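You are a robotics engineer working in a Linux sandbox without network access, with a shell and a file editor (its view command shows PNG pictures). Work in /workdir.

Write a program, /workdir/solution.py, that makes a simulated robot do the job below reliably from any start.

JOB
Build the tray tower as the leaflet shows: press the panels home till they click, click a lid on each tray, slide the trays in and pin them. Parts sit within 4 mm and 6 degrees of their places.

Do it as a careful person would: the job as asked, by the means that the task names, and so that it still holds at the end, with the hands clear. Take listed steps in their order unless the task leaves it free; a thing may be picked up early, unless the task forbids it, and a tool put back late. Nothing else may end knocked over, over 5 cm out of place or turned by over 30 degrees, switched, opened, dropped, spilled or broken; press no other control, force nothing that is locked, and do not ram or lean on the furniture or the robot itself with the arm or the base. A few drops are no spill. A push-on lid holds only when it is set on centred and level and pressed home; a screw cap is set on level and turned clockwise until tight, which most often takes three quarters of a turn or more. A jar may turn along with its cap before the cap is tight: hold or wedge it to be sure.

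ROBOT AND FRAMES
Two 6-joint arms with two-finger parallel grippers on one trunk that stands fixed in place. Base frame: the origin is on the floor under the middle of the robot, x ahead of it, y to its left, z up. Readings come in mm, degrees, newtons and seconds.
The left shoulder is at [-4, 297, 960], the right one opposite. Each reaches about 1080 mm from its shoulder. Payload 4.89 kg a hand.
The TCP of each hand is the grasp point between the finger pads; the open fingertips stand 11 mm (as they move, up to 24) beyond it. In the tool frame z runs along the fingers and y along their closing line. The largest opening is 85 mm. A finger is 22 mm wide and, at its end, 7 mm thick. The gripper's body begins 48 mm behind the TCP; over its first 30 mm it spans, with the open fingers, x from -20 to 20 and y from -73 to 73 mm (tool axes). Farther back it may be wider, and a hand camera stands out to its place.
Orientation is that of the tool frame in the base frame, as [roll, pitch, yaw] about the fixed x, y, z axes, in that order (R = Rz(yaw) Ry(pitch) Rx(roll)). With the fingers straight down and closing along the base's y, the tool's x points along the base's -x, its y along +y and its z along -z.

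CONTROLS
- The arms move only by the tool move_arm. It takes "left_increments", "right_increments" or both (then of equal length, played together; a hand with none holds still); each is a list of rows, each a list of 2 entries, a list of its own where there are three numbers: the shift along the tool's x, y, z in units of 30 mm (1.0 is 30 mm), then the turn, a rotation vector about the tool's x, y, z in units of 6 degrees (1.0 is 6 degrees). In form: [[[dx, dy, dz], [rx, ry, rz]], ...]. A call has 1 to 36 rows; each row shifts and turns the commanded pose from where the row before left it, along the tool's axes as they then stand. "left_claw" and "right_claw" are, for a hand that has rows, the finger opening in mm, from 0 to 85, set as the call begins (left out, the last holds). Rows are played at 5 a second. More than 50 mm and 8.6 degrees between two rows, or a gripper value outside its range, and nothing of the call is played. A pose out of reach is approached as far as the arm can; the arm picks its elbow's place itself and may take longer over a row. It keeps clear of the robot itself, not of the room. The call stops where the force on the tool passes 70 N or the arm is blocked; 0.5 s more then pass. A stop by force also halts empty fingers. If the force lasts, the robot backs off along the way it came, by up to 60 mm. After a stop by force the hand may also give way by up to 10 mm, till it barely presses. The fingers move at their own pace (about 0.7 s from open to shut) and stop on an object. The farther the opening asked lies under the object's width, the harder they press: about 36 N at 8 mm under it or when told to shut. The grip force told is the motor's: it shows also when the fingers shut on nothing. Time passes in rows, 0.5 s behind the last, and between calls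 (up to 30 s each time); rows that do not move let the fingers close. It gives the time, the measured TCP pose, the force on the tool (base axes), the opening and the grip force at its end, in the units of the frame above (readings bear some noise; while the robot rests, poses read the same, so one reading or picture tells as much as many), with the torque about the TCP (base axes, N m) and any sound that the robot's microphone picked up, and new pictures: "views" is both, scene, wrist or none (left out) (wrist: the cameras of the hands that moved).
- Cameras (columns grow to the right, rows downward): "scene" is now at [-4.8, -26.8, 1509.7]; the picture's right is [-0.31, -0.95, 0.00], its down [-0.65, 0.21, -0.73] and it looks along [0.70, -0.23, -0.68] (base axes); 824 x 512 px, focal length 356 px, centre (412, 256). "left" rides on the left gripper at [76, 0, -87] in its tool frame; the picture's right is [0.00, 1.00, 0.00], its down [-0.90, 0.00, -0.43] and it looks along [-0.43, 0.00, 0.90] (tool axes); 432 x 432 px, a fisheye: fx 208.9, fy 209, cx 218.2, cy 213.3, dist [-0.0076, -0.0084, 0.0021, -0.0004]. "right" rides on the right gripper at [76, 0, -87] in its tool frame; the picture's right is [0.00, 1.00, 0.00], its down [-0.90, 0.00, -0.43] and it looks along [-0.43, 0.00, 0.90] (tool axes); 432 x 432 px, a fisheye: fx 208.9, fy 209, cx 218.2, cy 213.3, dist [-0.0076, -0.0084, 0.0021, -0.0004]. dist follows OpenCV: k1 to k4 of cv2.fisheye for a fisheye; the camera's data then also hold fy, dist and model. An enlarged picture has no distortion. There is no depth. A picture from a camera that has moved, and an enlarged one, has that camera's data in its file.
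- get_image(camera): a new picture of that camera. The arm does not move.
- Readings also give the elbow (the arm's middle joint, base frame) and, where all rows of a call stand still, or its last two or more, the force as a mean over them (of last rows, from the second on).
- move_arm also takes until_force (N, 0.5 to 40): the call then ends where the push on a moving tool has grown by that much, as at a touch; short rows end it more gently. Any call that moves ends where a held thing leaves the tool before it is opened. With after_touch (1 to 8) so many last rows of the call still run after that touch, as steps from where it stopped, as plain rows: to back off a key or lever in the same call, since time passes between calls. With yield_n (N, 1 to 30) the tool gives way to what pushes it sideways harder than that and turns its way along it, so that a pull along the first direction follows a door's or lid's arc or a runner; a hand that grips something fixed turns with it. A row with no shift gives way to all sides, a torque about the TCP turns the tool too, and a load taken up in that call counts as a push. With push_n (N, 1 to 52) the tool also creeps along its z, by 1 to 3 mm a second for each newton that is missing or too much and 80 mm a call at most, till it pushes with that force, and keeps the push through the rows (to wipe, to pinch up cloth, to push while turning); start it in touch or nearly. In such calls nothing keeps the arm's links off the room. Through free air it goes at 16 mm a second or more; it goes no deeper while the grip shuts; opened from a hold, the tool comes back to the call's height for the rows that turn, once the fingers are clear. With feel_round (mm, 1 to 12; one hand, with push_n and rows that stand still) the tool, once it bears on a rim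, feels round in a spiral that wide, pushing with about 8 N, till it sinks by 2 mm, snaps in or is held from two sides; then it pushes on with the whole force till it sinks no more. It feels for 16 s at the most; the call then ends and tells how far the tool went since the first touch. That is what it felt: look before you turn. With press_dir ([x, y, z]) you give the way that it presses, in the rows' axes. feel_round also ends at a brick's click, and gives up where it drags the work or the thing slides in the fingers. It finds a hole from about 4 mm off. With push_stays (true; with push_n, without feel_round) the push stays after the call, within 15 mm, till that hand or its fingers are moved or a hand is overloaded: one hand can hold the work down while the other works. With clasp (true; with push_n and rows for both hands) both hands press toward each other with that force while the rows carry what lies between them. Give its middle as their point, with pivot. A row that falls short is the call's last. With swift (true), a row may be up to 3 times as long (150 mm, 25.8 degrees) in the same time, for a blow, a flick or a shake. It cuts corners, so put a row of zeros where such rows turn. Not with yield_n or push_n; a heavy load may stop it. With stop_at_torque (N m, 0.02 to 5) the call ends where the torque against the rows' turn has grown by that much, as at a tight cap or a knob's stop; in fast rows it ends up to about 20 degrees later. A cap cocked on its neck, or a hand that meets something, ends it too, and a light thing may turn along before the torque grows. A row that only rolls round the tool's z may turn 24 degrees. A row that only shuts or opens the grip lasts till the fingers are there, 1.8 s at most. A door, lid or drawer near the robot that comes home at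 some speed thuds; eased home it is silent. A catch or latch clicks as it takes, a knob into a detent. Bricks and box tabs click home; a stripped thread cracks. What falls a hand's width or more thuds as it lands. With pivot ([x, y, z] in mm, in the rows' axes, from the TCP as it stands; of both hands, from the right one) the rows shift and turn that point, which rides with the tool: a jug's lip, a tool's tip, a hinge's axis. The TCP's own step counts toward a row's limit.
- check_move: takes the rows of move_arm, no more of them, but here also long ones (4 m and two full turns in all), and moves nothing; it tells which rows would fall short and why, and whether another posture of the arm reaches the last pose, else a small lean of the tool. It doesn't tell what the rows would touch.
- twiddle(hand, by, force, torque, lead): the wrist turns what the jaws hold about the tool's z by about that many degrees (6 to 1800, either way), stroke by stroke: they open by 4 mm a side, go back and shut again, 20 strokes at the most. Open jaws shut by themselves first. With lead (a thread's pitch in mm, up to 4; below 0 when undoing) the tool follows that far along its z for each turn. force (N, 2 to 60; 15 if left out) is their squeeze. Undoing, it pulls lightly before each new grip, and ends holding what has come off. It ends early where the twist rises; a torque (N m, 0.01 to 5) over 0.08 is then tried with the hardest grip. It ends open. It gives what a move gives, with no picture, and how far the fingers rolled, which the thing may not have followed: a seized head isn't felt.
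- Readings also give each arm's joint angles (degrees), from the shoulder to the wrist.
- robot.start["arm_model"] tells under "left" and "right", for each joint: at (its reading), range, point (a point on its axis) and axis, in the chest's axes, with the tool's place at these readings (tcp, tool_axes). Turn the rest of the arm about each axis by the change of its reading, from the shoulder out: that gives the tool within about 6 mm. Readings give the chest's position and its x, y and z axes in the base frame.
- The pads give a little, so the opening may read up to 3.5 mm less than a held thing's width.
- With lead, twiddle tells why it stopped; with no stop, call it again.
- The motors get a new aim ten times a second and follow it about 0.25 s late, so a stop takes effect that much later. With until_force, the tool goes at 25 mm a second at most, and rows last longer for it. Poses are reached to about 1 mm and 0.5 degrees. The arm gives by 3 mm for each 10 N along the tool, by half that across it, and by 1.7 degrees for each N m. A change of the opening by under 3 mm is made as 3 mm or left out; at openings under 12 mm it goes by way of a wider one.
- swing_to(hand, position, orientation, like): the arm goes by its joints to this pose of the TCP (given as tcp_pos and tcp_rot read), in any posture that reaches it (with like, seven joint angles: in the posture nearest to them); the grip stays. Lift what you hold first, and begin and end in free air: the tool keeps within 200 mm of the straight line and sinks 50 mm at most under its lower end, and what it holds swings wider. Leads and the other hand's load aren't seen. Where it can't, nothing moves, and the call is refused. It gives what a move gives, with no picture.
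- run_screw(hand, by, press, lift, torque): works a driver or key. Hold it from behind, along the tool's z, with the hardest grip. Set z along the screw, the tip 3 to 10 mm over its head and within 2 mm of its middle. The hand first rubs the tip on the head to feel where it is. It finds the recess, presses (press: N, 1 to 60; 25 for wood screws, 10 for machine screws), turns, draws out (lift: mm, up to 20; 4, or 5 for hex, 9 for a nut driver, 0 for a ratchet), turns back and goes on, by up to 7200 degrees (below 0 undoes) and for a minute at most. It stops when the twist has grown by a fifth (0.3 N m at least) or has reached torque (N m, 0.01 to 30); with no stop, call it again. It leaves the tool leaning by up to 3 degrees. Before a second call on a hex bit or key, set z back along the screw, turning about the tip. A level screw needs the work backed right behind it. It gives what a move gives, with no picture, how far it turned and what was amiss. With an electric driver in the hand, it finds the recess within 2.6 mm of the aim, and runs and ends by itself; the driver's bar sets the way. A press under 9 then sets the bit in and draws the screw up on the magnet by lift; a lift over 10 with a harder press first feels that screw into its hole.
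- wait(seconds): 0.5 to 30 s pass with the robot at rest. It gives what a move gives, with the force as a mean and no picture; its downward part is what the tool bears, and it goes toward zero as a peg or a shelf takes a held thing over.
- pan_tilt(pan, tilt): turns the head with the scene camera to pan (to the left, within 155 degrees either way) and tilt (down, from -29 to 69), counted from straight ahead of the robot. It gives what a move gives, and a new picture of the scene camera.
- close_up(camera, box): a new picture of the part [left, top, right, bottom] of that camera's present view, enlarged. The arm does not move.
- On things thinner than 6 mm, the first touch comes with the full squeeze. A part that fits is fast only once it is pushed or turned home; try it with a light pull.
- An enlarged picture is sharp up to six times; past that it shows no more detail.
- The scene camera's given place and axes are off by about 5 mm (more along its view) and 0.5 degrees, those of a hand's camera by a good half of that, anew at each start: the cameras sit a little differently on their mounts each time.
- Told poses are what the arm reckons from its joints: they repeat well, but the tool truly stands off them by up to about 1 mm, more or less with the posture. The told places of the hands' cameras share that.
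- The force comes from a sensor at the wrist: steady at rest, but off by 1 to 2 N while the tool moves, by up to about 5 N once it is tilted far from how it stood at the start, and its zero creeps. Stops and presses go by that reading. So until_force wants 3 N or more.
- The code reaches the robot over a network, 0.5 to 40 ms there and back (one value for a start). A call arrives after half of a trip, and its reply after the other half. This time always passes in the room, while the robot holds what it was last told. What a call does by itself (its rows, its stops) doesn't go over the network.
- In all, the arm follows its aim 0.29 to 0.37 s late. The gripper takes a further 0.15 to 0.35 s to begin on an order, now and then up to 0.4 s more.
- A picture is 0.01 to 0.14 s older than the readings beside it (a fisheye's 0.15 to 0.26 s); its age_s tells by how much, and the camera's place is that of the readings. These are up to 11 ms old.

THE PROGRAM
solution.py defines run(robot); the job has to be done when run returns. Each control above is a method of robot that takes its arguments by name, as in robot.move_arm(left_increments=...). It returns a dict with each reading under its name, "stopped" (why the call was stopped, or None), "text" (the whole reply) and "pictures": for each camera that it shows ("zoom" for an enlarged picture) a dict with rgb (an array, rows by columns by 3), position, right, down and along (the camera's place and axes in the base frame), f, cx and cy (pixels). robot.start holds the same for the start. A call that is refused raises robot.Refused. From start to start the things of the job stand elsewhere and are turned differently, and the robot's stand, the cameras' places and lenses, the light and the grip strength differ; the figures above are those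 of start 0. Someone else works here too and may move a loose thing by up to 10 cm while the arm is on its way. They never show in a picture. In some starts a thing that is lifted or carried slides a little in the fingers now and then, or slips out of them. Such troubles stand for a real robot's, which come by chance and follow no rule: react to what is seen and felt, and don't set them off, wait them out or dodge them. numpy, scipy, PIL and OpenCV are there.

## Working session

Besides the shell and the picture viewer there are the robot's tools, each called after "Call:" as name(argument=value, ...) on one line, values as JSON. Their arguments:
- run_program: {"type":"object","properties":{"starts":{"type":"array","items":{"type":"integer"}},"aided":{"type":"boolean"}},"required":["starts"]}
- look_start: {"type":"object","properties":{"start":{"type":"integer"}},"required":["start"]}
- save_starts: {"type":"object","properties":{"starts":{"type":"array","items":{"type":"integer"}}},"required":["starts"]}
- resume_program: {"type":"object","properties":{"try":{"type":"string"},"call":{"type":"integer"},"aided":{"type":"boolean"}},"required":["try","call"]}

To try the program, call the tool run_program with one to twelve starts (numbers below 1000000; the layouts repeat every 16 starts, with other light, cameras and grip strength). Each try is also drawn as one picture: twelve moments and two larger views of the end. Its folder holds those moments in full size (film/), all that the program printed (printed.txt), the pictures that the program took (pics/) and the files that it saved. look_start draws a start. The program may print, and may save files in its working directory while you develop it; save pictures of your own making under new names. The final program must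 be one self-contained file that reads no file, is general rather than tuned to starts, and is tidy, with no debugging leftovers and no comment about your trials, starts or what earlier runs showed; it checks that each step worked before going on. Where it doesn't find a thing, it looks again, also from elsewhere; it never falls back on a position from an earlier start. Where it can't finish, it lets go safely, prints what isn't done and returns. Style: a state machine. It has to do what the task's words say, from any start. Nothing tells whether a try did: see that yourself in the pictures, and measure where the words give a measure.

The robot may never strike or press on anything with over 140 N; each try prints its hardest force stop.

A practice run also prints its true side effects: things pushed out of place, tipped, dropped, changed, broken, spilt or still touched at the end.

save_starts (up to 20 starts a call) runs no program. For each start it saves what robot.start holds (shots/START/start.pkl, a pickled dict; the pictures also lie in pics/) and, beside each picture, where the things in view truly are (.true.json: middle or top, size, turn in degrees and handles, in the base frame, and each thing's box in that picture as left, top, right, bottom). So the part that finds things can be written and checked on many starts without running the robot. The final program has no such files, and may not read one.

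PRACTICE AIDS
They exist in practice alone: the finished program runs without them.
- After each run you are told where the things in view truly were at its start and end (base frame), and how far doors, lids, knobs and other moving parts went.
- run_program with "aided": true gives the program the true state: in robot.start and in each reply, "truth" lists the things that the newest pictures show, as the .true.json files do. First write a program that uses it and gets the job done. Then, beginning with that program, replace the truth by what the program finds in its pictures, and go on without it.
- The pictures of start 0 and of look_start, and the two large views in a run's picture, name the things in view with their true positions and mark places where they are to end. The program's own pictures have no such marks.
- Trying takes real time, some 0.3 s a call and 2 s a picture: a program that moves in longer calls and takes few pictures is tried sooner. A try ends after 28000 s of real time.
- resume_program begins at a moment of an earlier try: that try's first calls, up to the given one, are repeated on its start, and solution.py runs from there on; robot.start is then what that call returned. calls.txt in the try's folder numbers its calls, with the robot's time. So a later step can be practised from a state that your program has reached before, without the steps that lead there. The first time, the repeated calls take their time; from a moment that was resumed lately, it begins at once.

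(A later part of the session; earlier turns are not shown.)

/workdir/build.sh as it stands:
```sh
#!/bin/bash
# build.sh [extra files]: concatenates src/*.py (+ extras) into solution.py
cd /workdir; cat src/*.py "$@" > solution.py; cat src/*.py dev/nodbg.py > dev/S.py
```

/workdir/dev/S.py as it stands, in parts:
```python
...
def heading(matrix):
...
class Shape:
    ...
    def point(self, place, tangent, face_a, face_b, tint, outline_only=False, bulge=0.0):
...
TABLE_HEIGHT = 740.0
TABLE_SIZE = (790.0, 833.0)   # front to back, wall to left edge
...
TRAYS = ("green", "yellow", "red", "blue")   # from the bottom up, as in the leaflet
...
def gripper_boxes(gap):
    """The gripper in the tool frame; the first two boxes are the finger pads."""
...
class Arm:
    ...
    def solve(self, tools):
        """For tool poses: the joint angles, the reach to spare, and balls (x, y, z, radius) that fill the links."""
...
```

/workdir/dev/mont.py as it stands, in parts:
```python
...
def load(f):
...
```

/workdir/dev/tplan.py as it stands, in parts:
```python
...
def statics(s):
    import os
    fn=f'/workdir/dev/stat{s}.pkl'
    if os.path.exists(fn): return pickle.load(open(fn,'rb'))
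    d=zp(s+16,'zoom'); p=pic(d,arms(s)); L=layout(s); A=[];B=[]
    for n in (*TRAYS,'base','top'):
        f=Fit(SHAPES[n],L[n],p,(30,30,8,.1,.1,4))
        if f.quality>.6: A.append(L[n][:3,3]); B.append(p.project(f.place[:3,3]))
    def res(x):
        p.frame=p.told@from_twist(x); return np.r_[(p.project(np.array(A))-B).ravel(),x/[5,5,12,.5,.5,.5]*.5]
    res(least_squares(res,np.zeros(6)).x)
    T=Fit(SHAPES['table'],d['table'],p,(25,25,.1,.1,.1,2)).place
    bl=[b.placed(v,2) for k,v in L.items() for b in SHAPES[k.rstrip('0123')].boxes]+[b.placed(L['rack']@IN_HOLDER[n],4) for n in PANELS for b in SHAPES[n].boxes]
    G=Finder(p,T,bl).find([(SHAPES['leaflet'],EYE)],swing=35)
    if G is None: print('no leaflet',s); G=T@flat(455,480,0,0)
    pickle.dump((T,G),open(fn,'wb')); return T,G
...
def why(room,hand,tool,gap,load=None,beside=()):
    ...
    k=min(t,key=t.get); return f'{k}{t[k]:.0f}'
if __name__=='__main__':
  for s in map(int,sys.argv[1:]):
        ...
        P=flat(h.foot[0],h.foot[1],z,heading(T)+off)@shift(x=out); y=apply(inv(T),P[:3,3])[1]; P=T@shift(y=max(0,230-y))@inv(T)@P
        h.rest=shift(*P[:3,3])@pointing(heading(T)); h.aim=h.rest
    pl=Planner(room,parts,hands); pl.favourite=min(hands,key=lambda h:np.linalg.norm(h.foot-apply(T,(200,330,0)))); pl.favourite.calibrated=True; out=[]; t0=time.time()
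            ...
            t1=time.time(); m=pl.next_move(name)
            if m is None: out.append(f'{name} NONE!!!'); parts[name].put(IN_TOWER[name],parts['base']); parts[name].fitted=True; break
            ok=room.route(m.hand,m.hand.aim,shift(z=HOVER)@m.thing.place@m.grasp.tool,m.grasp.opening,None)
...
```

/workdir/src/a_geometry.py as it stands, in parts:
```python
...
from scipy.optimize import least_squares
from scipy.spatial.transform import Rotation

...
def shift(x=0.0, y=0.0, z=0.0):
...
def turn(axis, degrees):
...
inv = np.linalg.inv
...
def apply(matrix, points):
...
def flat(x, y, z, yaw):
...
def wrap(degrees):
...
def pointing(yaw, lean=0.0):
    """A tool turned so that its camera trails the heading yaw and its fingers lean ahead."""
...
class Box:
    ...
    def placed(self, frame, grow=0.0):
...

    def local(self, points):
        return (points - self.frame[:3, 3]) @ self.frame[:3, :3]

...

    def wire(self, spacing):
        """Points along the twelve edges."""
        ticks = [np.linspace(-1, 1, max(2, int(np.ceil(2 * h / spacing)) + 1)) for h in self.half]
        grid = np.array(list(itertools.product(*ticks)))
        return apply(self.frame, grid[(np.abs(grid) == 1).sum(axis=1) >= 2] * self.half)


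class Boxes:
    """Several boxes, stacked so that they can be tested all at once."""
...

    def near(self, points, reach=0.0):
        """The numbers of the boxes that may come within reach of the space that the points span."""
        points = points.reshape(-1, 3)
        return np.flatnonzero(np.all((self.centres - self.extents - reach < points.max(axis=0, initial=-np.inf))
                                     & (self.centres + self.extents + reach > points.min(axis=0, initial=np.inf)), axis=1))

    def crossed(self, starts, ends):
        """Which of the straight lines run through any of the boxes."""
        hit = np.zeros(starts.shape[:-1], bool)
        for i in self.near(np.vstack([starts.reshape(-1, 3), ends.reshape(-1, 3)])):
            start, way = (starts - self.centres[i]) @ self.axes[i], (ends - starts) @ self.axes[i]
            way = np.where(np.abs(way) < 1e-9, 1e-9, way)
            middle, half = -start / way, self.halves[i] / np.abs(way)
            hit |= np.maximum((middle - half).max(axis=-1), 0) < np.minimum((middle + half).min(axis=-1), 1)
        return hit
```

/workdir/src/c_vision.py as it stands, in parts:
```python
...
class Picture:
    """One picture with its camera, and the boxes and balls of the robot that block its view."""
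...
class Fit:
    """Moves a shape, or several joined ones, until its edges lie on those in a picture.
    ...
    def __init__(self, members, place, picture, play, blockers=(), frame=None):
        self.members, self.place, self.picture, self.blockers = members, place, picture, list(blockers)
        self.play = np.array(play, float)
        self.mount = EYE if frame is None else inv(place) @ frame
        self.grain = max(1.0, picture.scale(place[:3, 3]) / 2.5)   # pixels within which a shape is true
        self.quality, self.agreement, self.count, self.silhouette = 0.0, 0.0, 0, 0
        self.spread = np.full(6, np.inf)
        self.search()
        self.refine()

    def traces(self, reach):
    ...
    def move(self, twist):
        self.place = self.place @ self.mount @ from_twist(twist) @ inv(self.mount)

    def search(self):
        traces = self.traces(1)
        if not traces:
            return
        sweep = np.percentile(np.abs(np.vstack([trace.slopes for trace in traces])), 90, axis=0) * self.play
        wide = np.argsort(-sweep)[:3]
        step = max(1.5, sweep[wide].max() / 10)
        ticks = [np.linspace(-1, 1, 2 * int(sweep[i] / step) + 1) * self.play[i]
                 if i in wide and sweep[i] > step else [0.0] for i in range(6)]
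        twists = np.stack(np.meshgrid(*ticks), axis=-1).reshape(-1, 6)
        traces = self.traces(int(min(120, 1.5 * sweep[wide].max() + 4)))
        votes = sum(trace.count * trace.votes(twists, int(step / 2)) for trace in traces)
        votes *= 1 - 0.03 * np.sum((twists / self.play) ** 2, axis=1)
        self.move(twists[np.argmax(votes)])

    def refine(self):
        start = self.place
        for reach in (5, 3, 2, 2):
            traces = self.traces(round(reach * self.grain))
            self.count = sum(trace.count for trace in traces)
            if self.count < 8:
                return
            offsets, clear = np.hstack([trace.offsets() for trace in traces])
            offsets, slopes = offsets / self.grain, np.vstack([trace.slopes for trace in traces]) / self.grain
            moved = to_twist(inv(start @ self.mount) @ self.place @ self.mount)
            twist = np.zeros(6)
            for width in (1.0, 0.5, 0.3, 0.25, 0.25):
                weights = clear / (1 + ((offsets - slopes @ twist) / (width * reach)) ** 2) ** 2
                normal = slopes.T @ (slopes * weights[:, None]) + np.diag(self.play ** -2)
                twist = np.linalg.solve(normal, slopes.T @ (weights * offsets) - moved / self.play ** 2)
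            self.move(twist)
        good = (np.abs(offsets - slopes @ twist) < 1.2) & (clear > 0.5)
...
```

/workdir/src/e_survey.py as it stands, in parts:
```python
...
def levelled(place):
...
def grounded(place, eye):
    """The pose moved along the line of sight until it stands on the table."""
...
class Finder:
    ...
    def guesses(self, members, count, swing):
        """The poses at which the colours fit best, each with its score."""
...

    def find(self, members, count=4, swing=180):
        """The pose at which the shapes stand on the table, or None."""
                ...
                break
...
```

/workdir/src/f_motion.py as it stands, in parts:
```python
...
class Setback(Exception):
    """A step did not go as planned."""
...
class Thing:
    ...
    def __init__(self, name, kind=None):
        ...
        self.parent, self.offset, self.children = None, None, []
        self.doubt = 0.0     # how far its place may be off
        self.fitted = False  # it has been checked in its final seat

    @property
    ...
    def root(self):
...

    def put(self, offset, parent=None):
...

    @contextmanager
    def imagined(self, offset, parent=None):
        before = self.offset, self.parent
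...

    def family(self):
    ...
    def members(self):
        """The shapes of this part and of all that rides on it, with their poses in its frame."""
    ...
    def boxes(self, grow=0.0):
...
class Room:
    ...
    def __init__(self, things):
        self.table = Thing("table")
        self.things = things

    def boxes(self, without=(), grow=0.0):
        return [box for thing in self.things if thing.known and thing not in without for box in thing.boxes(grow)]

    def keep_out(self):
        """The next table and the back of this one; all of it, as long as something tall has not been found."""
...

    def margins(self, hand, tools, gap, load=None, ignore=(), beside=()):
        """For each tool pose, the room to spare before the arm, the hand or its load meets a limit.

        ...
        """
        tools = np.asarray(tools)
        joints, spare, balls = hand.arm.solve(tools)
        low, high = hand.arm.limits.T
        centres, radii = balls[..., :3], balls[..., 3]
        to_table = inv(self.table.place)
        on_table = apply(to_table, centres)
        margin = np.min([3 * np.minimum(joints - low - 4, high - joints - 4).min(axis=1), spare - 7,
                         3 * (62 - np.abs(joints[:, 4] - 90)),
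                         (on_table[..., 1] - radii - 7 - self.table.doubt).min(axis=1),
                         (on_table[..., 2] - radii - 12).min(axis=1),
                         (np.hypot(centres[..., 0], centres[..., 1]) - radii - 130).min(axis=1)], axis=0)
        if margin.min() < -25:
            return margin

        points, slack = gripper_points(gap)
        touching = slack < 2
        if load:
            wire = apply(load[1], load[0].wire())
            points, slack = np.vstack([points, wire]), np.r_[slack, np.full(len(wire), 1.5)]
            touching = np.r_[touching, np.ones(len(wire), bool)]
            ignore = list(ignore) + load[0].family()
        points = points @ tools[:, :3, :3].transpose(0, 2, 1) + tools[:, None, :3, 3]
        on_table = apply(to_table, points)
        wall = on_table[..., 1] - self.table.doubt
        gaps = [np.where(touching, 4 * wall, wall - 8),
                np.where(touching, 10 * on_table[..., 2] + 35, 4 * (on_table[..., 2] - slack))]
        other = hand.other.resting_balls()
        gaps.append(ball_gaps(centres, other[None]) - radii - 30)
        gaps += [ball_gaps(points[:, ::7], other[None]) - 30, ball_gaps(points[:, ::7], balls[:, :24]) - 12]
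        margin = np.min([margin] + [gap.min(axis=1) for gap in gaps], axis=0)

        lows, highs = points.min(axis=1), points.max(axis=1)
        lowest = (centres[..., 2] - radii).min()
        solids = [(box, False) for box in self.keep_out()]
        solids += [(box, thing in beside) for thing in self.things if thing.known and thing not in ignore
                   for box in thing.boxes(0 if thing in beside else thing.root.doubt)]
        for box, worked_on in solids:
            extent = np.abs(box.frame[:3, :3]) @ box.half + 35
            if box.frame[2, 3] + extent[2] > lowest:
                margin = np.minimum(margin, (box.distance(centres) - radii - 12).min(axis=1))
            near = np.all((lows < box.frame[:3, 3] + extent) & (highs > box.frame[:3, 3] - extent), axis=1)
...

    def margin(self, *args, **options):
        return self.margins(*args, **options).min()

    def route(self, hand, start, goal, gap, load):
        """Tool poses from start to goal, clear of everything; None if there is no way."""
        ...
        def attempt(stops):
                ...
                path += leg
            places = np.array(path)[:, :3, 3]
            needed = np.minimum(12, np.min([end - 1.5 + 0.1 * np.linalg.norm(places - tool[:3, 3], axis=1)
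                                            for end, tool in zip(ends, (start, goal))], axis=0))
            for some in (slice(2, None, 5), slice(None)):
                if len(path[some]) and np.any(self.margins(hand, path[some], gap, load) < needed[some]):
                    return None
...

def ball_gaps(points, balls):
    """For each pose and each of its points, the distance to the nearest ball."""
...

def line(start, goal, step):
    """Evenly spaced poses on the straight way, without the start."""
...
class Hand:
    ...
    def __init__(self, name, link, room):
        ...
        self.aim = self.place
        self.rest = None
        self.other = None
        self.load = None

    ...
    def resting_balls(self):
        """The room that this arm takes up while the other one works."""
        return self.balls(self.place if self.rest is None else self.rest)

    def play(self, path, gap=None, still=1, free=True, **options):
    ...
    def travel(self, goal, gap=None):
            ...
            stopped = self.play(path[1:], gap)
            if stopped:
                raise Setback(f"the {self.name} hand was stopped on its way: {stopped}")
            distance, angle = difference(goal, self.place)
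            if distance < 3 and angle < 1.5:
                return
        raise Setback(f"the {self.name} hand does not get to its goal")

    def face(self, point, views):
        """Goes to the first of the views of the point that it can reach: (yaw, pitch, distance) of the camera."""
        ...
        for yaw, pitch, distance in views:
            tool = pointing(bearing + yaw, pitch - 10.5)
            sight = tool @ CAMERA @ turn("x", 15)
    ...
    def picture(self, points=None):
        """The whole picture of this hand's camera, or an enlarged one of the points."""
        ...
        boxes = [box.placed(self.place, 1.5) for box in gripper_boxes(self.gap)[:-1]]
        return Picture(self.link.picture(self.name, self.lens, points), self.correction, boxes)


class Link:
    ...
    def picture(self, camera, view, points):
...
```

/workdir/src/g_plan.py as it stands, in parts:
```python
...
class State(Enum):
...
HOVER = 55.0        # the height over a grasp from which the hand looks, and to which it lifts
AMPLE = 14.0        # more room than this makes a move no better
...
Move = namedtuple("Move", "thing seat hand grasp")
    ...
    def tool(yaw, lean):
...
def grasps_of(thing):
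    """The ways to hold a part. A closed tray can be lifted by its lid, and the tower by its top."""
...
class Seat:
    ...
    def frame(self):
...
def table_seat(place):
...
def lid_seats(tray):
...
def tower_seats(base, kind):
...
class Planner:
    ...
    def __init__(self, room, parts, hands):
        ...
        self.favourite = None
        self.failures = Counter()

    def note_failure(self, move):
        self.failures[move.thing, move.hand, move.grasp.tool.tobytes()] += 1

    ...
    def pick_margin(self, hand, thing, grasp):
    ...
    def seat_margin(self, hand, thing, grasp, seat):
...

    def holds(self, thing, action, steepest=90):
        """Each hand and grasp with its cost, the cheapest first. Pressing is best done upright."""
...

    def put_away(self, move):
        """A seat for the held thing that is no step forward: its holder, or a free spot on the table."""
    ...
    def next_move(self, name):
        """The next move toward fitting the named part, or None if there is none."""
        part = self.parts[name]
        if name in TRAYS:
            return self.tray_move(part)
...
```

View /workdir/m0.png

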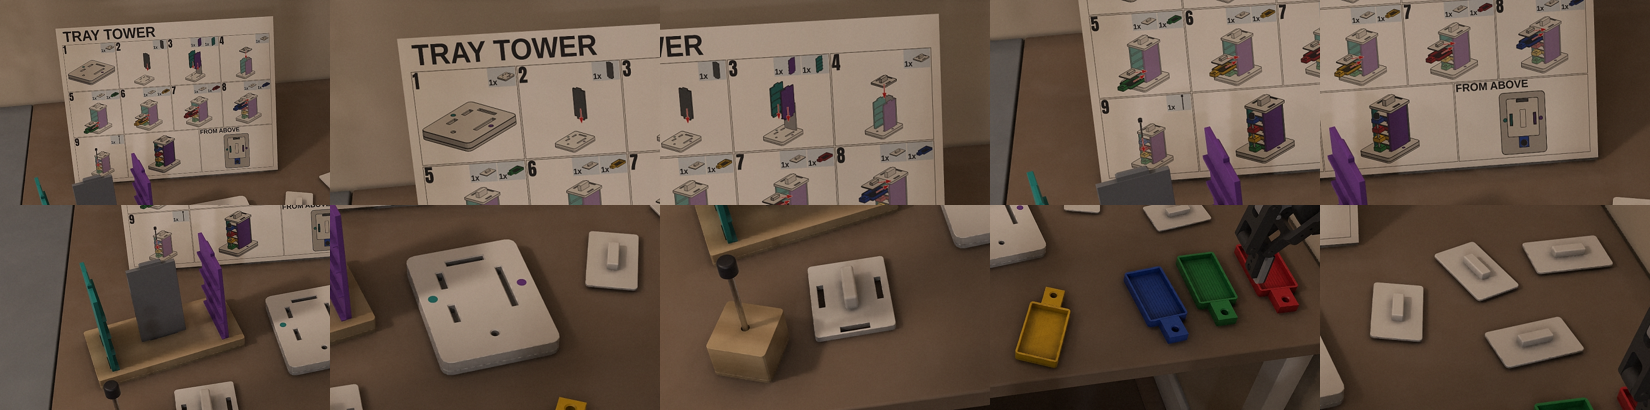

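```bash
cd /workdir; python3 - <<'E'
p='src/a_geometry.py'; s=open(p).read()
old=s[s.index('    def local(self, points):'):s.index('    def wire(self')]
s=s.replace(old,'')
old=s[s.index('    def near(self, points'):s.index('    def crossed(self')]
new='''    def near(self, groups, reach):
        """The pairs of a group of points and a box that may come within reach of each other."""
        columns = groups.transpose(0, 2, 1)
        low, high = columns.min(axis=2, initial=np.inf) - reach, columns.max(axis=2, initial=-np.inf) + reach
        return np.nonzero(np.all((self.centres - self.extents < high[:, None])
                                 & (self.centres + self.extents > low[:, None]), axis=2))

    def clearance(self, groups, radii=0.0, reach=30.0):
        """For each group of points, the gap from balls round them to the nearest box, up to reach."""
        group, box = self.near(groups, reach + np.max(radii))
        local = self.axes[box].transpose(0, 2, 1) @ (groups[group] - self.centres[box, None]).transpose(0, 2, 1)
        over = np.abs(local) - self.halves[box, :, None]
        gaps = np.sqrt(np.sum(np.maximum(over, 0) ** 2, axis=1)) + np.minimum(over.max(axis=1), 0) - radii
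        least = np.full(len(groups), reach)
        np.minimum.at(least, group, gaps.min(axis=1, initial=reach))
        return least

'''
s=s.replace(old,new).replace('for i in self.near(np.vstack([starts.reshape(-1, 3), ends.reshape(-1, 3)])):','for i in self.near(np.vstack([starts.reshape(-1, 3), ends.reshape(-1, 3)])[None], 0)[1]:')
s=s.replace("from scipy.spatial.transform import Rotation","from scipy.spatial.distance import cdist\nfrom scipy.spatial.transform import Rotation")
open(p,'w').write(s)

p='src/c_vision.py'; s=open(p).read()
s=s.replace('''        self.search()
        self.refine()
''','''        for share in (1, 0.25):
            if self.search(share * self.play) < 3 * self.grain:
                break
        self.refine()
''')
old=s[s.index('    def search(self):'):s.index('    def refine(self):')]
new='''    def search(self, play):
        """Takes the best of a grid of moves. Returns the grid's step in pixels."""
        traces = self.traces(1)
        if not traces:
            return 0.0
        sweep = np.percentile(np.abs(np.vstack([trace.slopes for trace in traces])), 90, axis=0) * play
        wide = np.argsort(-sweep)[:3]
        step = max(1.5, sweep[wide].max() / 10)
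        ticks = [np.linspace(-1, 1, 2 * int(sweep[i] / step) + 1) * play[i]
                 if i in wide and sweep[i] > step else [0.0] for i in range(6)]
        twists = np.stack(np.meshgrid(*ticks), axis=-1).reshape(-1, 6)
        traces = self.traces(int(min(120, 1.5 * sweep[wide].max() + 4)))
        votes = sum(trace.count * trace.votes(twists, int(step / 2)) for trace in traces)
        votes *= 1 - 0.03 * np.sum((twists / play) ** 2, axis=1)
        self.move(twists[np.argmax(votes)])
        return step

'''
s=s.replace(old,new); open(p,'w').write(s)

p='src/e_survey.py'; s=open(p).read()
old=s[s.index('    def find(self, members'):]
new='''    def find(self, members, last=None, count=4, swing=180):
        """The pose at which the shapes stand on the table, or None. last is where they stood before."""
        length = np.ptp(members[0][0].wire, axis=0)
        tries = [(score, place, (14, max(14, length[1] / 10), 4, 0.3, 0.3, 9))
                 for score, place in self.guesses(members, count, swing) if score > 0.3]
        if last is not None and len(members) > 2:
            tries += [(0.3, shift(x, y) @ last @ turn("z", yaw), (26, 26, 3, 0.3, 0.3, 14))
                      for x, y, yaw in itertools.product(range(-90, 91, 45), range(-90, 91, 45), (0, 25, -25))]
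        best, best_mark = None, 0.0
        for score, place, play in tries:
            if Boxes(self.blockers).clearance(place[None, None, :3, 3])[0] < 10:
                continue
            fit = Fit(members, place, self.picture, play, self.blockers)
            mark = fit.quality + fit.agreement + score
            if fit.quality > 0.65 and fit.agreement > 0.5 and fit.silhouette > 30 and mark > best_mark:
                best, best_mark = grounded(fit.place, self.picture.eye), mark
        return best
'''
s=s.replace(old,new); open(p,'w').write(s)

p='src/f_motion.py'; s=open(p).read()
s=s.replace('''        self.doubt = 0.0     # how far its place may be off
''','''        self.doubt = 0.0     # how far its place may be off
        self.last = None     # where it stood before it went missing
''')
s=s.replace('''    @contextmanager
    def imagined(''','''    def go_missing(self):
        self.last = levelled(self.place)
        self.put(None)

    @contextmanager
    def imagined(''')
s=s.replace('''        place = self.place
        return [box.placed(place, grow) for box in self.shape.boxes]
''','''        return placed_boxes(self.shape, self.place.tobytes(), grow)


@lru_cache(maxsize=500)
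def placed_boxes(shape, place, grow):
    return [box.placed(np.frombuffer(place).reshape(4, 4), grow) for box in shape.boxes]
''')
s=s.replace('''        self.things = things

''','''        self.things = things
        self.bumps = []   # tool poses at which a travelling hand met something

''',1)
old=s[s.index('        tools = np.asarray(tools)\n        joints, spare'):s.index('    def margin(self, *args')]
new='''        tools = np.asarray(tools)
        joints, spare, balls = hand.arm.solve(tools)
        low, high = hand.arm.limits.T
        centres, radii = balls[..., :3], balls[0, :, 3]
        to_table = inv(self.table.place)
        on_table = apply(to_table, centres)
        margins = [3 * np.minimum(joints - low - 4, high - joints - 4).min(axis=1), spare - 7,
                   3 * (62 - np.abs(joints[:, 4] - 90)),
                   (on_table[..., 1] - radii - 7 - self.table.doubt).min(axis=1),
                   (on_table[..., 2] - radii - 12).min(axis=1),
                   (np.hypot(centres[..., 0], centres[..., 1]) - radii - 130).min(axis=1)]
        if np.min(margins) < -25:
            return np.min(margins, axis=0)

        points, slack = gripper_points(round(gap))
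        touching = slack < 2
        if load:
            wire = apply(load[1], load[0].wire())
            points, slack = np.vstack([points, wire]), np.r_[slack, np.full(len(wire), 1.5)]
            touching = np.r_[touching, np.ones(len(wire), bool)]
            ignore = list(ignore) + load[0].family()
        points = points @ tools[:, :3, :3].transpose(0, 2, 1) + tools[:, None, :3, 3]
        on_table = apply(to_table, points)
        wall = on_table[..., 1] - self.table.doubt
        margins += [np.where(touching, 4 * wall, wall - 8).min(axis=1),
                    np.where(touching, 10 * on_table[..., 2] + 35, 4 * (on_table[..., 2] - slack)).min(axis=1)]

        other = hand.other.resting_balls()
        margins += [[ball_gap(some, other, radii) - 30 for some in centres],
                    [min(ball_gap(some[::7], other) - 30, ball_gap(some[::7], own[:24]) - 12)
                     for some, own in zip(points, balls)]]

        things = [thing for thing in self.things if thing.known and thing not in ignore]
        worked_on = Boxes(box for thing in things if thing in beside for box in thing.boxes())
        rest = Boxes(self.keep_out() + [box for thing in things if thing not in beside
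                                        for box in thing.boxes(thing.root.doubt)])
        margins += [rest.clearance(centres, radii + 12), worked_on.clearance(centres, radii + 12),
                    rest.clearance(points, slack), 4 * worked_on.clearance(points[:, ~touching], slack[~touching], 8)]
        return np.min(margins, axis=0)

'''
s=s.replace(old,new)
s=s.replace('''            places = np.array(path)[:, :3, 3]
''','''            places = np.array(path)[:, :3, 3]
            if any(np.linalg.norm(place - bump[:3, 3]) < min(40, np.linalg.norm(place - places[0]))
                   for bump in self.bumps for place in places):
                return None
''')
old=s[s.index('def ball_gaps('):s.index('def line(')]
new='''def ball_gap(points, balls, radii=0.0):
    """The least distance between balls round the points and other balls (x, y, z, radius)."""
    return ((cdist(points, balls[:, :3]) - balls[:, 3]).min(axis=1) - radii).min()


@lru_cache(maxsize=None)
def gripper_points(gap):
    """Points on the gripper, and the distance that each is to keep from things."""
    wires = [box.wire(8 if i < 2 else 16) for i, box in enumerate(gripper_boxes(gap))]
    return np.vstack(wires), np.hstack([np.full(len(wire), 1.5 if i < 2 else 4.0) for i, wire in enumerate(wires)])


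'''
s=s.replace(old,new)
s=s.replace('''        self.rest = None
        self.other = None
''','''        self.rest, self.rest_balls = None, None
        self.other = None
''')
s=s.replace('''        return self.balls(self.place if self.rest is None else self.rest)
''','''        return self.balls(self.place) if self.rest is None else self.rest_balls

    def rests_at(self, tool):
        self.rest, self.rest_balls = tool, self.balls(tool)
''')
s=s.replace('''            if stopped:
                raise Setback(f"the {self.name} hand was stopped on its way: {stopped}")
''','''            if stopped:
                if not self.load or self.gap > 1:
                    self.room.bumps.append(self.place)
                raise Setback(f"the {self.name} hand was stopped on its way: {stopped}")
''')
old=s[s.index('    def face(self, point'):s.index('            tool = pointing(bearing + yaw')]
new='''    def rise(self, height):
        """Goes straight up until the hand and its load are this high over the table, if the arm reaches."""
        lowest = min([self.aim[2, 3] - 25] + ([apply(self.load.place, self.load.wire())[:, 2].min()] if self.load else []))
        if lowest < TABLE_HEIGHT + height:
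            path = line(self.aim, shift(z=TABLE_HEIGHT + height - lowest) @ self.aim, 15)
            margins = [self.room.margin(self, [tool], self.gap, ignore=self.room.things, zones=False) for tool in path]
            self.play(tool for tool, margin in itertools.takewhile(lambda pair: pair[1] > min(0, margins[0] - 2),
                                                                   zip(path, margins)))

    def face(self, point, views, bearing=None):
        """Goes to the first of the views of the point that it can reach: (yaw, pitch, distance) of the camera.

        The yaw counts from the bearing, or else from the line between the shoulder and the point.
        """
        if bearing is None:
            bearing = np.degrees(np.arctan2(point[1] - self.foot[1], point[0] - self.foot[0]))
        for yaw, pitch, distance in views:
'''
s=s.replace(old,new)
s=s.replace('''        return Picture(self.link.picture(self.name, self.lens, points), self.correction, boxes)
''','''        return Picture(self.link.picture(self.name, self.lens, points), self.correction, boxes,
                       self.other.resting_balls())
''')
s=s.replace('def margins(self, hand, tools, gap, load=None, ignore=(), beside=()):','def margins(self, hand, tools, gap, load=None, ignore=(), beside=(), zones=True):')
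s=s.replace('''        rest = Boxes(self.keep_out() + [box for thing in things if thing not in beside
                                        for box in thing.boxes(thing.root.doubt)])
''','''        rest = Boxes([box for thing in things if thing not in beside for box in thing.boxes(thing.root.doubt)]
                     + (self.keep_out() if zones else []))
''')
open(p,'w').write(s)

p='src/g_plan.py'; s=open(p).read()
s=s.replace('''        self.failures = Counter()

''','''        self.failures = Counter()
        self.seat_margins = {}   # those worked out for the move that is being chosen

''',1)
old=s[s.index('    def holds(self'):s.index('    def put_away(self')]
new='''    def known_seat_margin(self, hand, thing, grasp, seat):
        key = hand, thing, grasp.tool.tobytes(), seat.place().tobytes()
        if key not in self.seat_margins:
            self.seat_margins[key] = self.seat_margin(hand, thing, grasp, seat)
        return self.seat_margins[key]

    def holds(self, thing, action, steepest=90):
        """Each hand and grasp with its cost, the cheapest first. Pressing is best done upright."""
        options = [(grasp.cost + 0.004 * grasp.lean ** 2 * (action is State.PRESS) + 3 * (hand is not self.favourite)
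                    + 2 * (not hand.calibrated) + 4 * self.failures[thing, hand, grasp.tool.tobytes()], hand, grasp)
                   for hand in self.hands for grasp in grasps_of(thing)
                   if action is not State.PRESS or abs(grasp.lean) <= steepest]
        return sorted(options, key=lambda option: option[0])

    def has_way(self, move):
        thing, seat, hand, grasp = move
        over, before = shift(z=HOVER) @ thing.place @ grasp.tool, seat.place(seat.lead_in[0]) @ grasp.tool
        return self.room.route(hand, over, before, grasp.width, (thing, inv(grasp.tool))) is not None

    def direct(self, things, seats, least, steepest=90):
        """The best move that takes one of the things straight to one of the seats, or None."""
        best, best_mark = None, -np.inf
        options = [hold + (thing,) for thing in things for hold in self.holds(thing, seats[0].action, steepest)]
        for cost, hand, grasp, thing in sorted(options, key=lambda option: option[0]):
            for seat in seats:
                needed = max(least, best_mark + cost + 0.01)
                if needed > AMPLE:
                    return best
                margin = min(self.known_seat_margin(hand, thing, grasp, seat), AMPLE)
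                if margin >= needed:
                    margin = min(margin, self.pick_margin(hand, thing, grasp))
                    if margin >= needed and self.has_way(Move(thing, seat, hand, grasp)):
                        best, best_mark = Move(thing, seat, hand, grasp), margin - cost
        return best

    def can_seat(self, thing, seats, least, steepest=90):
        """Whether some hand could put the thing into one of the seats, were it holding it."""
        return any(self.known_seat_margin(hand, thing, grasp, seat) >= least
                   for _, hand, grasp in self.holds(thing, seats[0].action, steepest) for seat in seats)

    def free_spots(self, thing, yaws, spacing, clearance):
        """Poses on the table that keep clear of its edges and of all other things, the nearest first."""
        table = self.room.table.place
        x, y, _ = apply(inv(table), thing.place[:3, 3])
        steps = spacing * np.arange(-16, 17)
        spots = sorted(itertools.product(steps, steps, yaws),
                       key=lambda spot: np.hypot(*spot[:2]) + abs(wrap(spot[2] - yaws[0])))
        others = self.room.boxes(thing.family())
        solids, centres = Boxes(others), np.array([[box.frame[:3, 3] for box in others]])
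        for dx, dy, yaw in spots:
            spot = flat(x + dx, y + dy, 0, yaw)
            points = apply(spot, thing.shape.wire)
            if points[:, :2].min() < 20 or points[:, 0].max() > 480 or points[:, 1].max() > TABLE_SIZE[1] - 20:
                continue
            own = Boxes(box.placed(table @ spot) for box in thing.shape.boxes)
            if solids.clearance(apply(table, points)[None])[0] > clearance and own.clearance(centres)[0] > 0:
                yield table @ spot

    def relocation(self, thing, least, suits, yaws, spacing=40, clearance=16):
        """A move to a free spot on the table at which suits() holds, or None."""
        holds = [(self.pick_margin(hand, thing, grasp), cost, hand, grasp)
                 for cost, hand, grasp in self.holds(thing, State.LAY)]
        holds = sorted((hold for hold in holds if hold[0] >= least), key=lambda hold: hold[1] - min(hold[0], AMPLE))
        for place in itertools.islice(self.free_spots(thing, yaws, spacing, clearance), 400 if holds else 0):
            seat = table_seat(place)
            move = next((Move(thing, seat, hand, grasp) for _, _, hand, grasp in holds[:10]
                         if self.seat_margin(hand, thing, grasp, seat) >= least + 2), None)
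            if move:
                with thing.imagined(place):
                    good = suits()
                if good and self.has_way(move):
                    return move
        return None

    def by_any_way(self, things, seats, least):
        """A direct move, else one that first lays a thing where the hands get at it better."""
        def moves():
            yield self.direct(things, seats, least, steepest=30 if least else 90)
            for thing in things:
                if thing.parent is None and self.can_seat(thing, seats, least + 2, steepest=20):
                    yield self.relocation(thing, least, lambda: self.direct([thing], seats, least + 2, steepest=20),
                                          (-90, -45, -135, 0, 180, 90))

        return next(filter(None, moves()), None)

    def tower_is_open(self, least):
        """Whether the trays that are still out, and the pin, can be brought in as the tower now stands."""
        return all(self.can_seat(self.parts[name], tower_seats(self.base, name), least)
                   for name in TRAYS + ("pin",) if not self.parts[name].fitted)

    def tray_move(self, tray, least):
        seats = tower_seats(self.base, tray.kind)
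        if not self.tower_is_open(least):
            return self.relocation(self.base, least, lambda: self.tower_is_open(least + 6),
                                   (-90, -70, -110, -50, -130, -30), spacing=20, clearance=8)
        if tray.children:
            return self.by_any_way([tray], seats, least)
        lids = [lid for lid in self.lids if lid.parent is None]
        if self.can_seat(lids[0], lid_seats(tray), least, steepest=20):
            return self.by_any_way(lids, lid_seats(tray), least)
        return self.relocation(tray, least, lambda: self.can_seat(lids[0], lid_seats(tray), least + 6, steepest=20)
                               and self.direct([tray], seats, least + 2), (-90, -60, -120, -30, -150))

'''
s=s.replace(old,new)
old=s[s.index('        part = self.parts[name]\n        if name in TRAYS'):]
new='''        part, self.seat_margins = self.parts[name], {}
        moves = (self.tray_move(part, least) if name in TRAYS
                 else self.by_any_way([part], tower_seats(self.base, name), least) for least in (4, 0))
        return next(filter(None, moves), None)
'''
s=s.replace(old,new); open(p,'w').write(s)
E
sed -i 's/h.rest=shift(\*P\[:3,3\])@pointing(heading(T)); h.aim=h.rest/h.rests_at(shift(*P[:3,3])@pointing(heading(T))); h.aim=h.rest/' dev/tplan.py
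./build.sh dev/dbg.py; cd dev; (timeout 550 python3 tplan.py 0 1 2 3 4 5 6 7 > /tmp/p1.txt 2>&1 &  timeout 550 python3 tplan.py 8 9 10 11 12 13 14 15 > /tmp/p2.txt 2>&1; wait); cat /tmp/p1.txt /tmp/p2.txt | sed 's/>base//g; s/lid /L/g'
```

```text
0 4s back l w6 l10 m30/30; purple r w6 l-10 m10/30; teal r w6 l-30 m25/30; top r w14 l0 m25/24; base>TABLE(0,-180) r w44 l0 m30/23; L2>green r w36 l10 m22/20; green>TABLE(0,-10) r w36 l10 m24/27; green r w26 l35 m13/20; L4>yellow r w36 l10 m30/20; yellow r w26 l15 m16/16; red>TABLE(283,145) r w33 l30 m20/10; L3>red r w12 l20 m26/24; red r w26 l15 m24/16; blue NONE!!!; pin r w18 l0 m30/16
1 2s back l w6 l0 m30/30; purple l w6 l0 m30/30; teal l w6 l0 m30/30; top l w14 l0 m30/24; L1>green l w12 l0 m30/20; green l w26 l25 m24/16; L4>yellow l w12 l0 m29/20; yellow l w26 l15 m17/16; L2>red l w36 l30 m30/16; red>TABLE(57,-14) l w36 l30 m16/30; red l w26 l15 m10/16; L3>blue l w36 l20 m20/24; blue l w26 l10 m24/20; pin l w18 l0 m28/16
2 2s back r w6 l10 m23/30; purple r w6 l0 m30/30; teal r w6 l10 m18/30; top r w14 l0 m26/24; L2>green r w36 l10 m30/20; green r w26 l25 m10/10; L1>yellow r w12 l10 m25/20; yellow r w26 l15 m19/16; red>TABLE(40,-29) r w33 l30 m30/28; L4>red r w36 l20 m30/19; red r w26 l15 m20/16; L3>blue r w12 l30 m20/24; blue r w26 l10 m21/20; pin r w18 l0 m30/16
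3 2s back r w6 l0 m30/30; purple r w6 l0 m30/30; teal r w6 l0 m30/30; top r w14 l0 m30/24; L1>green r w12 l0 m30/20; green r w26 l25 m19/10; L2>yellow r w12 l0 m14/20; yellow r w26 l15 m23/16; L3>red r w36 l20 m30/21; red>TABLE(40,-16) r w36 l20 m21/30; red r w26 l30 m14/16; L4>blue r w12 l10 m25/20; blue>TABLE(57,-81) r w54 l10 m30/22; blue r w26 l10 m23/20; pin r w18 l0 m30/16
4 2s back r w6 l10 m24/30; purple r w6 l0 m30/30; teal r w6 l10 m22/30; top r w44 l0 m25/30; L1>green r w36 l10 m30/17; green r w26 l25 m13/16; L4>yellow r w12 l0 m30/20; yellow r w26 l15 m9/16; L2>red r w36 l30 m30/24; red>TABLE(243,176) r w36 l30 m24/17; red r w26 l15 m17/16; L3>blue r w36 l30 m5/24; blue r w26 l10 m22/20; pin r w18 l0 m30/16
5 3s back r w6 l30 m18/30; purple r w6 l10 m25/30; teal l w6 l20 m30/30; top r w14 l0 m30/24; L1>green r w36 l20 m28/24; green>TABLE(330,-49) r w36 l20 m24/23; green r w26 l25 m24/16; L4>yellow r w12 l0 m30/20; yellow r w26 l-20 m19/10; red>TABLE(233,128) r w33 l40 m2/17; L2>red r w36 l10 m17/20; red r w26 l15 m24/16; L3>blue r w12 l30 m17/24; blue r w26 l10 m23/20; pin r w18 l0 m30/16
6 3s back r w6 l20 m27/30; purple r w6 l0 m21/30; teal r w6 l20 m12/30; top r w14 l0 m30/24; L1>green r w36 l10 m30/20; green r w26 l25 m18/16; L2>yellow r w12 l0 m30/20; yellow r w26 l15 m10/16; red>TABLE(40,-33) r w33 l30 m28/29; L4>red r w36 l20 m30/13; red r w26 l15 m20/16; L3>blue r w36 l30 m19/24; blue r w26 l-10 m21/20; pin r w18 l0 m30/16
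7 4s back r w6 l10 m29/30; purple r w6 l0 m30/30; teal r w6 l20 m30/30; top r w14 l0 m30/24; L2>green r w36 l10 m14/13; green>TABLE(40,-44) r w36 l30 m24/12; green r w26 l25 m17/16; L4>yellow r w12 l10 m27/20; yellow r w26 l15 m17/16; red>TABLE(283,2) r w33 l30 m18/29; L1>red r w36 l20 m30/24; red r w26 l15 m24/16; L3>TABLE(165,90) r w36 l40 m24/30; L3>blue r w12 l0 m30/20; blue r w26 l-10 m18/20; pin r w18 l0 m30/16
Traceback (most recent call last):
  File "/workdir/dev/tplan.py", line 42, in <module>
    link,parts,room,hands=world(s); T=room.table.place
                          ~~~~~^^^
  File "/workdir/dev/tplan.py", line 23, in world
    T,G=statics(s); room.table.put(T); parts['leaflet'].put(G)
        ~~~~~~~^^^
  File "/workdir/dev/tplan.py", line 11, in statics
    f=Fit(SHAPES[n],L[n],p,(30,30,8,.1,.1,4))
  File "/workdir/dev/S.py", line 520, in __init__
    if self.search(share * self.play) < 3 * self.grain:
       ~~~~~~~~~~~^^^^^^^^^^^^^^^^^^^
  File "/workdir/dev/S.py", line 535, in search
    traces = self.traces(1)
  File "/workdir/dev/S.py", line 525, in traces
    boxes = [[box.placed(self.place @ offset) for box in shape.boxes] for shape, offset in self.members]
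                                                                                           ^^^^^^^^^^^^
TypeError: 'Shape' object is not iterable
```

```bash
cd /workdir/dev; sed -i "s/Fit(SHAPES\[n\],/Fit([(SHAPES[n],EYE)],/; s/Fit(SHAPES\['table'\],/Fit([(SHAPES['table'],EYE)],/" tplan.py; python3 - <<'E'
s=open('tplan.py').read()
s=s.replace("if m is None: out.append(f'{name} NONE!!!');","if m is None: explain(pl,name); out.append(f'{name} NONE!!!');")
s=s.replace("if __name__=='__main__':","""def explain(pl,name):
    t=pl.parts[name]; room=pl.room; print(name,'open',pl.tower_is_open(0),'at',apply(inv(room.table.place),t.place[:3,3]),heading(inv(room.table.place)@t.place))
    for h in pl.hands:
        print(h.name,' '.join(f'w{g.width}l{g.lean}:{why(room,h,t.place@g.tool,g.opening,beside=t.family())}' for g in grasps_of(t) if g.lean in (0,20,40) and (h is pl.favourite)))
if __name__=='__main__':""")
open('tplan.py','w').write(s)
E
timeout 550 python3 tplan.py 0 8 9 10 11 12 13 14 15 2>&1 | sed 's/>base//g; s/lid /L/g'
```

```text
blue open True at [191.35 250.74  -0.24] -87.19114158431631
left 
right w26l0:bare20 w26l20:bare22 w26l40:bare21 w26l0:joint13 w26l20:joint6 w26l40:joint-3 w54l0:bare30 w54l20:bare30 w54l40:bare30 w54l0:joint9 w54l20:joint3 w54l40:joint-5 w54l0:bare30 w54l20:bare30 w54l40:bare30 w54l0:joint8 w54l20:joint2 w54l40:joint-5 w33l0:blue-20 w33l20:blue-16 w33l40:blue-20 w33l0:blue-20 w33l20:blue-16 w33l40:wall-62
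0 4s back l w6 l10 m30/30; purple r w6 l-10 m10/30; teal r w6 l-30 m25/30; top r w14 l0 m25/24; base>TABLE(0,-180) r w44 l0 m30/23; L2>green r w36 l10 m22/20; green>TABLE(0,-10) r w36 l10 m24/27; green r w26 l35 m13/20; L4>yellow r w36 l10 m30/20; yellow r w26 l15 m16/16; red>TABLE(283,145) r w33 l30 m20/10; L3>red r w12 l20 m26/24; red r w26 l15 m24/16; blue NONE!!!; pin r w18 l0 m30/16
teal open False at [337.59 749.1   16.48] -88.9243915376224
left 
right w6l0:reach-63 w6l20:reach8 w6l40:teal28 w6l0:reach-63 w6l20:reach-143 w6l40:reach-221
blue open True at [156.72 238.86  -0.58] -89.92439083271645
left 
right w26l0:bare19 w26l20:bare22 w26l40:bare20 w26l0:joint-5 w26l20:joint-9 w26l40:joint-14 w54l0:bare30 w54l20:bare30 w54l40:bare30 w54l0:joint-7 w54l20:joint-11 w54l40:joint-15 w54l0:bare30 w54l20:bare30 w54l40:bare30 w54l0:joint-8 w54l20:joint-11 w54l40:joint-15 w33l0:blue-20 w33l20:blue-16 w33l40:blue-20 w33l0:blue-20 w33l20:blue-16 w33l40:wall-71
8 3s back r w6 l20 m16/30; purple r w6 l0 m10/24; teal NONE!!!; top r w14 l0 m30/18; base>TABLE(0,-177) r w14 l0 m18/21; L1>green r w36 l10 m30/20; green>TABLE(40,-1) r w36 l10 m24/20; green r w26 l40 m11/24; L2>yellow r w12 l0 m16/20; yellow r w26 l15 m20/16; red>TABLE(280,-151) r w33 l40 m5/14; L4>red r w12 l0 m30/20; red r w26 l15 m24/16; blue NONE!!!; pin r w18 l0 m30/16
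9 4s back r w6 l0 m27/30; purple r w6 l0 m30/30; teal r w6 l20 m27/30; top r w14 l0 m30/24; base>TABLE(0,-129) r w14 l0 m20/14; L2>green r w36 l20 m27/24; green>TABLE(0,-46) r w36 l20 m24/21; green r w26 l25 m19/11; L4>yellow r w12 l0 m24/14; yellow r w26 l15 m13/16; L1>TABLE(179,-48) r w12 l40 m17/26; L1>red r w36 l20 m12/24; red r w26 l15 m14/16; L3>TABLE(80,39) r w12 l40 m30/30; L3>blue r w12 l20 m11/24; blue r w26 l10 m18/20; pin r w18 l0 m30/16
10 4s back r w6 l10 m18/30; purple r w6 l0 m30/30; teal r w6 l30 m10/30; top r w14 l0 m30/24; base>TABLE(0,-97) r w14 l0 m20/26; L1>green r w36 l10 m24/14; green>TABLE(40,-44) r w36 l30 m24/15; green r w26 l25 m14/15; L2>yellow r w12 l0 m30/20; yellow l w26 l15 m21/16; red>TABLE(80,-1) r w33 l40 m27/17; L4>red r w36 l20 m30/22; red r w26 l15 m24/16; L3>blue r w36 l30 m25/24; blue>TABLE(0,-94) r w54 l0 m30/20; blue r w26 l10 m23/20; pin r w18 l0 m30/16
red open True at [209.06  43.97   0.03] 63.88300322734577
left 
right w26l0:wall-113 w26l20:wall-155 w26l40:wall-198 w26l0:wall-113 w26l20:wall-76 w26l40:wall-49 w54l0:wall-83 w54l20:wall-125 w54l40:wall-168 w54l0:wall-83 w54l20:wall-47 w54l40:wall-20 w54l0:wall-71 w54l20:wall-113 w54l40:wall-157 w54l0:wall-71 w54l20:wall-35 w54l40:bare-9 w33l0:wall-109 w33l20:wall-167 w33l40:wall-221 w33l0:wall-109 w33l20:wall-50 w33l40:bare-32
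11 2s back r w6 l0 m22/30; purple r w6 l0 m30/30; teal r w6 l10 m30/30; top r w14 l0 m30/24; L2>green r w12 l10 m30/16; green r w26 l25 m23/16; L4>yellow r w12 l0 m23/20; yellow>TABLE(0,169) r w54 l0 m21/20; yellow r w26 l15 m18/16; red NONE!!!; L1>blue r w36 l10 m30/20; blue r w26 l10 m22/20; pin r w18 l0 m30/16
blue open True at [234.54 261.24  -0.89] -85.22476970576359
left 
right w26l0:bare18 w26l20:bare21 w26l40:bare19 w26l0:joint2 w26l20:joint-3 w26l40:joint-9 w54l0:bare29 w54l20:bare30 w54l40:bare29 w54l0:joint-1 w54l20:joint-5 w54l40:joint-11 w54l0:bare29 w54l20:bare30 w54l40:bare28 w54l0:joint-2 w54l20:joint-6 w54l40:reach-19 w33l0:blue-20 w33l20:blue-16 w33l40:blue-20 w33l0:blue-20 w33l20:blue-16 w33l40:wall-68
12 3s back l w6 l30 m30/27; purple r w6 l10 m20/30; teal l w6 l10 m30/26; top r w14 l0 m30/24; L2>green r w36 l10 m30/20; green r w26 l35 m8/20; L4>yellow r w12 l0 m30/20; yellow>TABLE(0,-135) r w54 l0 m30/20; yellow r w26 l15 m24/16; red>TABLE(40,-45) r w33 l40 m30/18; L3>red r w36 l20 m25/15; red r w26 l20 m20/20; blue NONE!!!; pin r w18 l0 m30/16
13 2s back r w6 l0 m30/30; purple r w6 l0 m30/30; teal r w6 l10 m30/30; top r w44 l0 m30/30; L1>green r w12 l0 m30/20; green r w26 l25 m13/16; L2>yellow r w36 l10 m30/20; yellow r w26 l15 m13/16; L3>red r w36 l30 m30/24; red>TABLE(57,103) r w36 l40 m20/11; red r w26 l15 m24/16; L4>blue r w12 l0 m30/20; blue r w26 l10 m24/20; pin r w18 l0 m30/16
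14 2s back r w6 l0 m15/30; purple r w6 l0 m30/30; teal r w6 l10 m20/30; top r w14 l0 m30/24; L1>green r w36 l10 m25/20; green r w26 l30 m15/16; L2>yellow r w12 l0 m30/17; yellow r w26 l15 m17/16; red>TABLE(40,-31) r w33 l30 m30/25; L4>red r w36 l20 m18/15; red r w26 l15 m21/16; L3>blue r w36 l30 m13/24; blue r w26 l10 m18/20; pin r w18 l0 m30/16
15 2s back l w6 l0 m30/30; purple l w6 l0 m30/30; teal l w6 l0 m30/30; top l w14 l0 m30/24; L1>green l w12 l0 m30/20; green l w26 l25 m22/9; L2>yellow l w12 l0 m25/20; yellow l w26 l15 m22/16; L3>red l w36 l10 m20/18; red l w26 l35 m7/20; L4>blue l w12 l30 m30/21; blue>TABLE(40,-95) l w36 l30 m22/14; blue l w26 l10 m23/20; pin l w18 l0 m30/16
```

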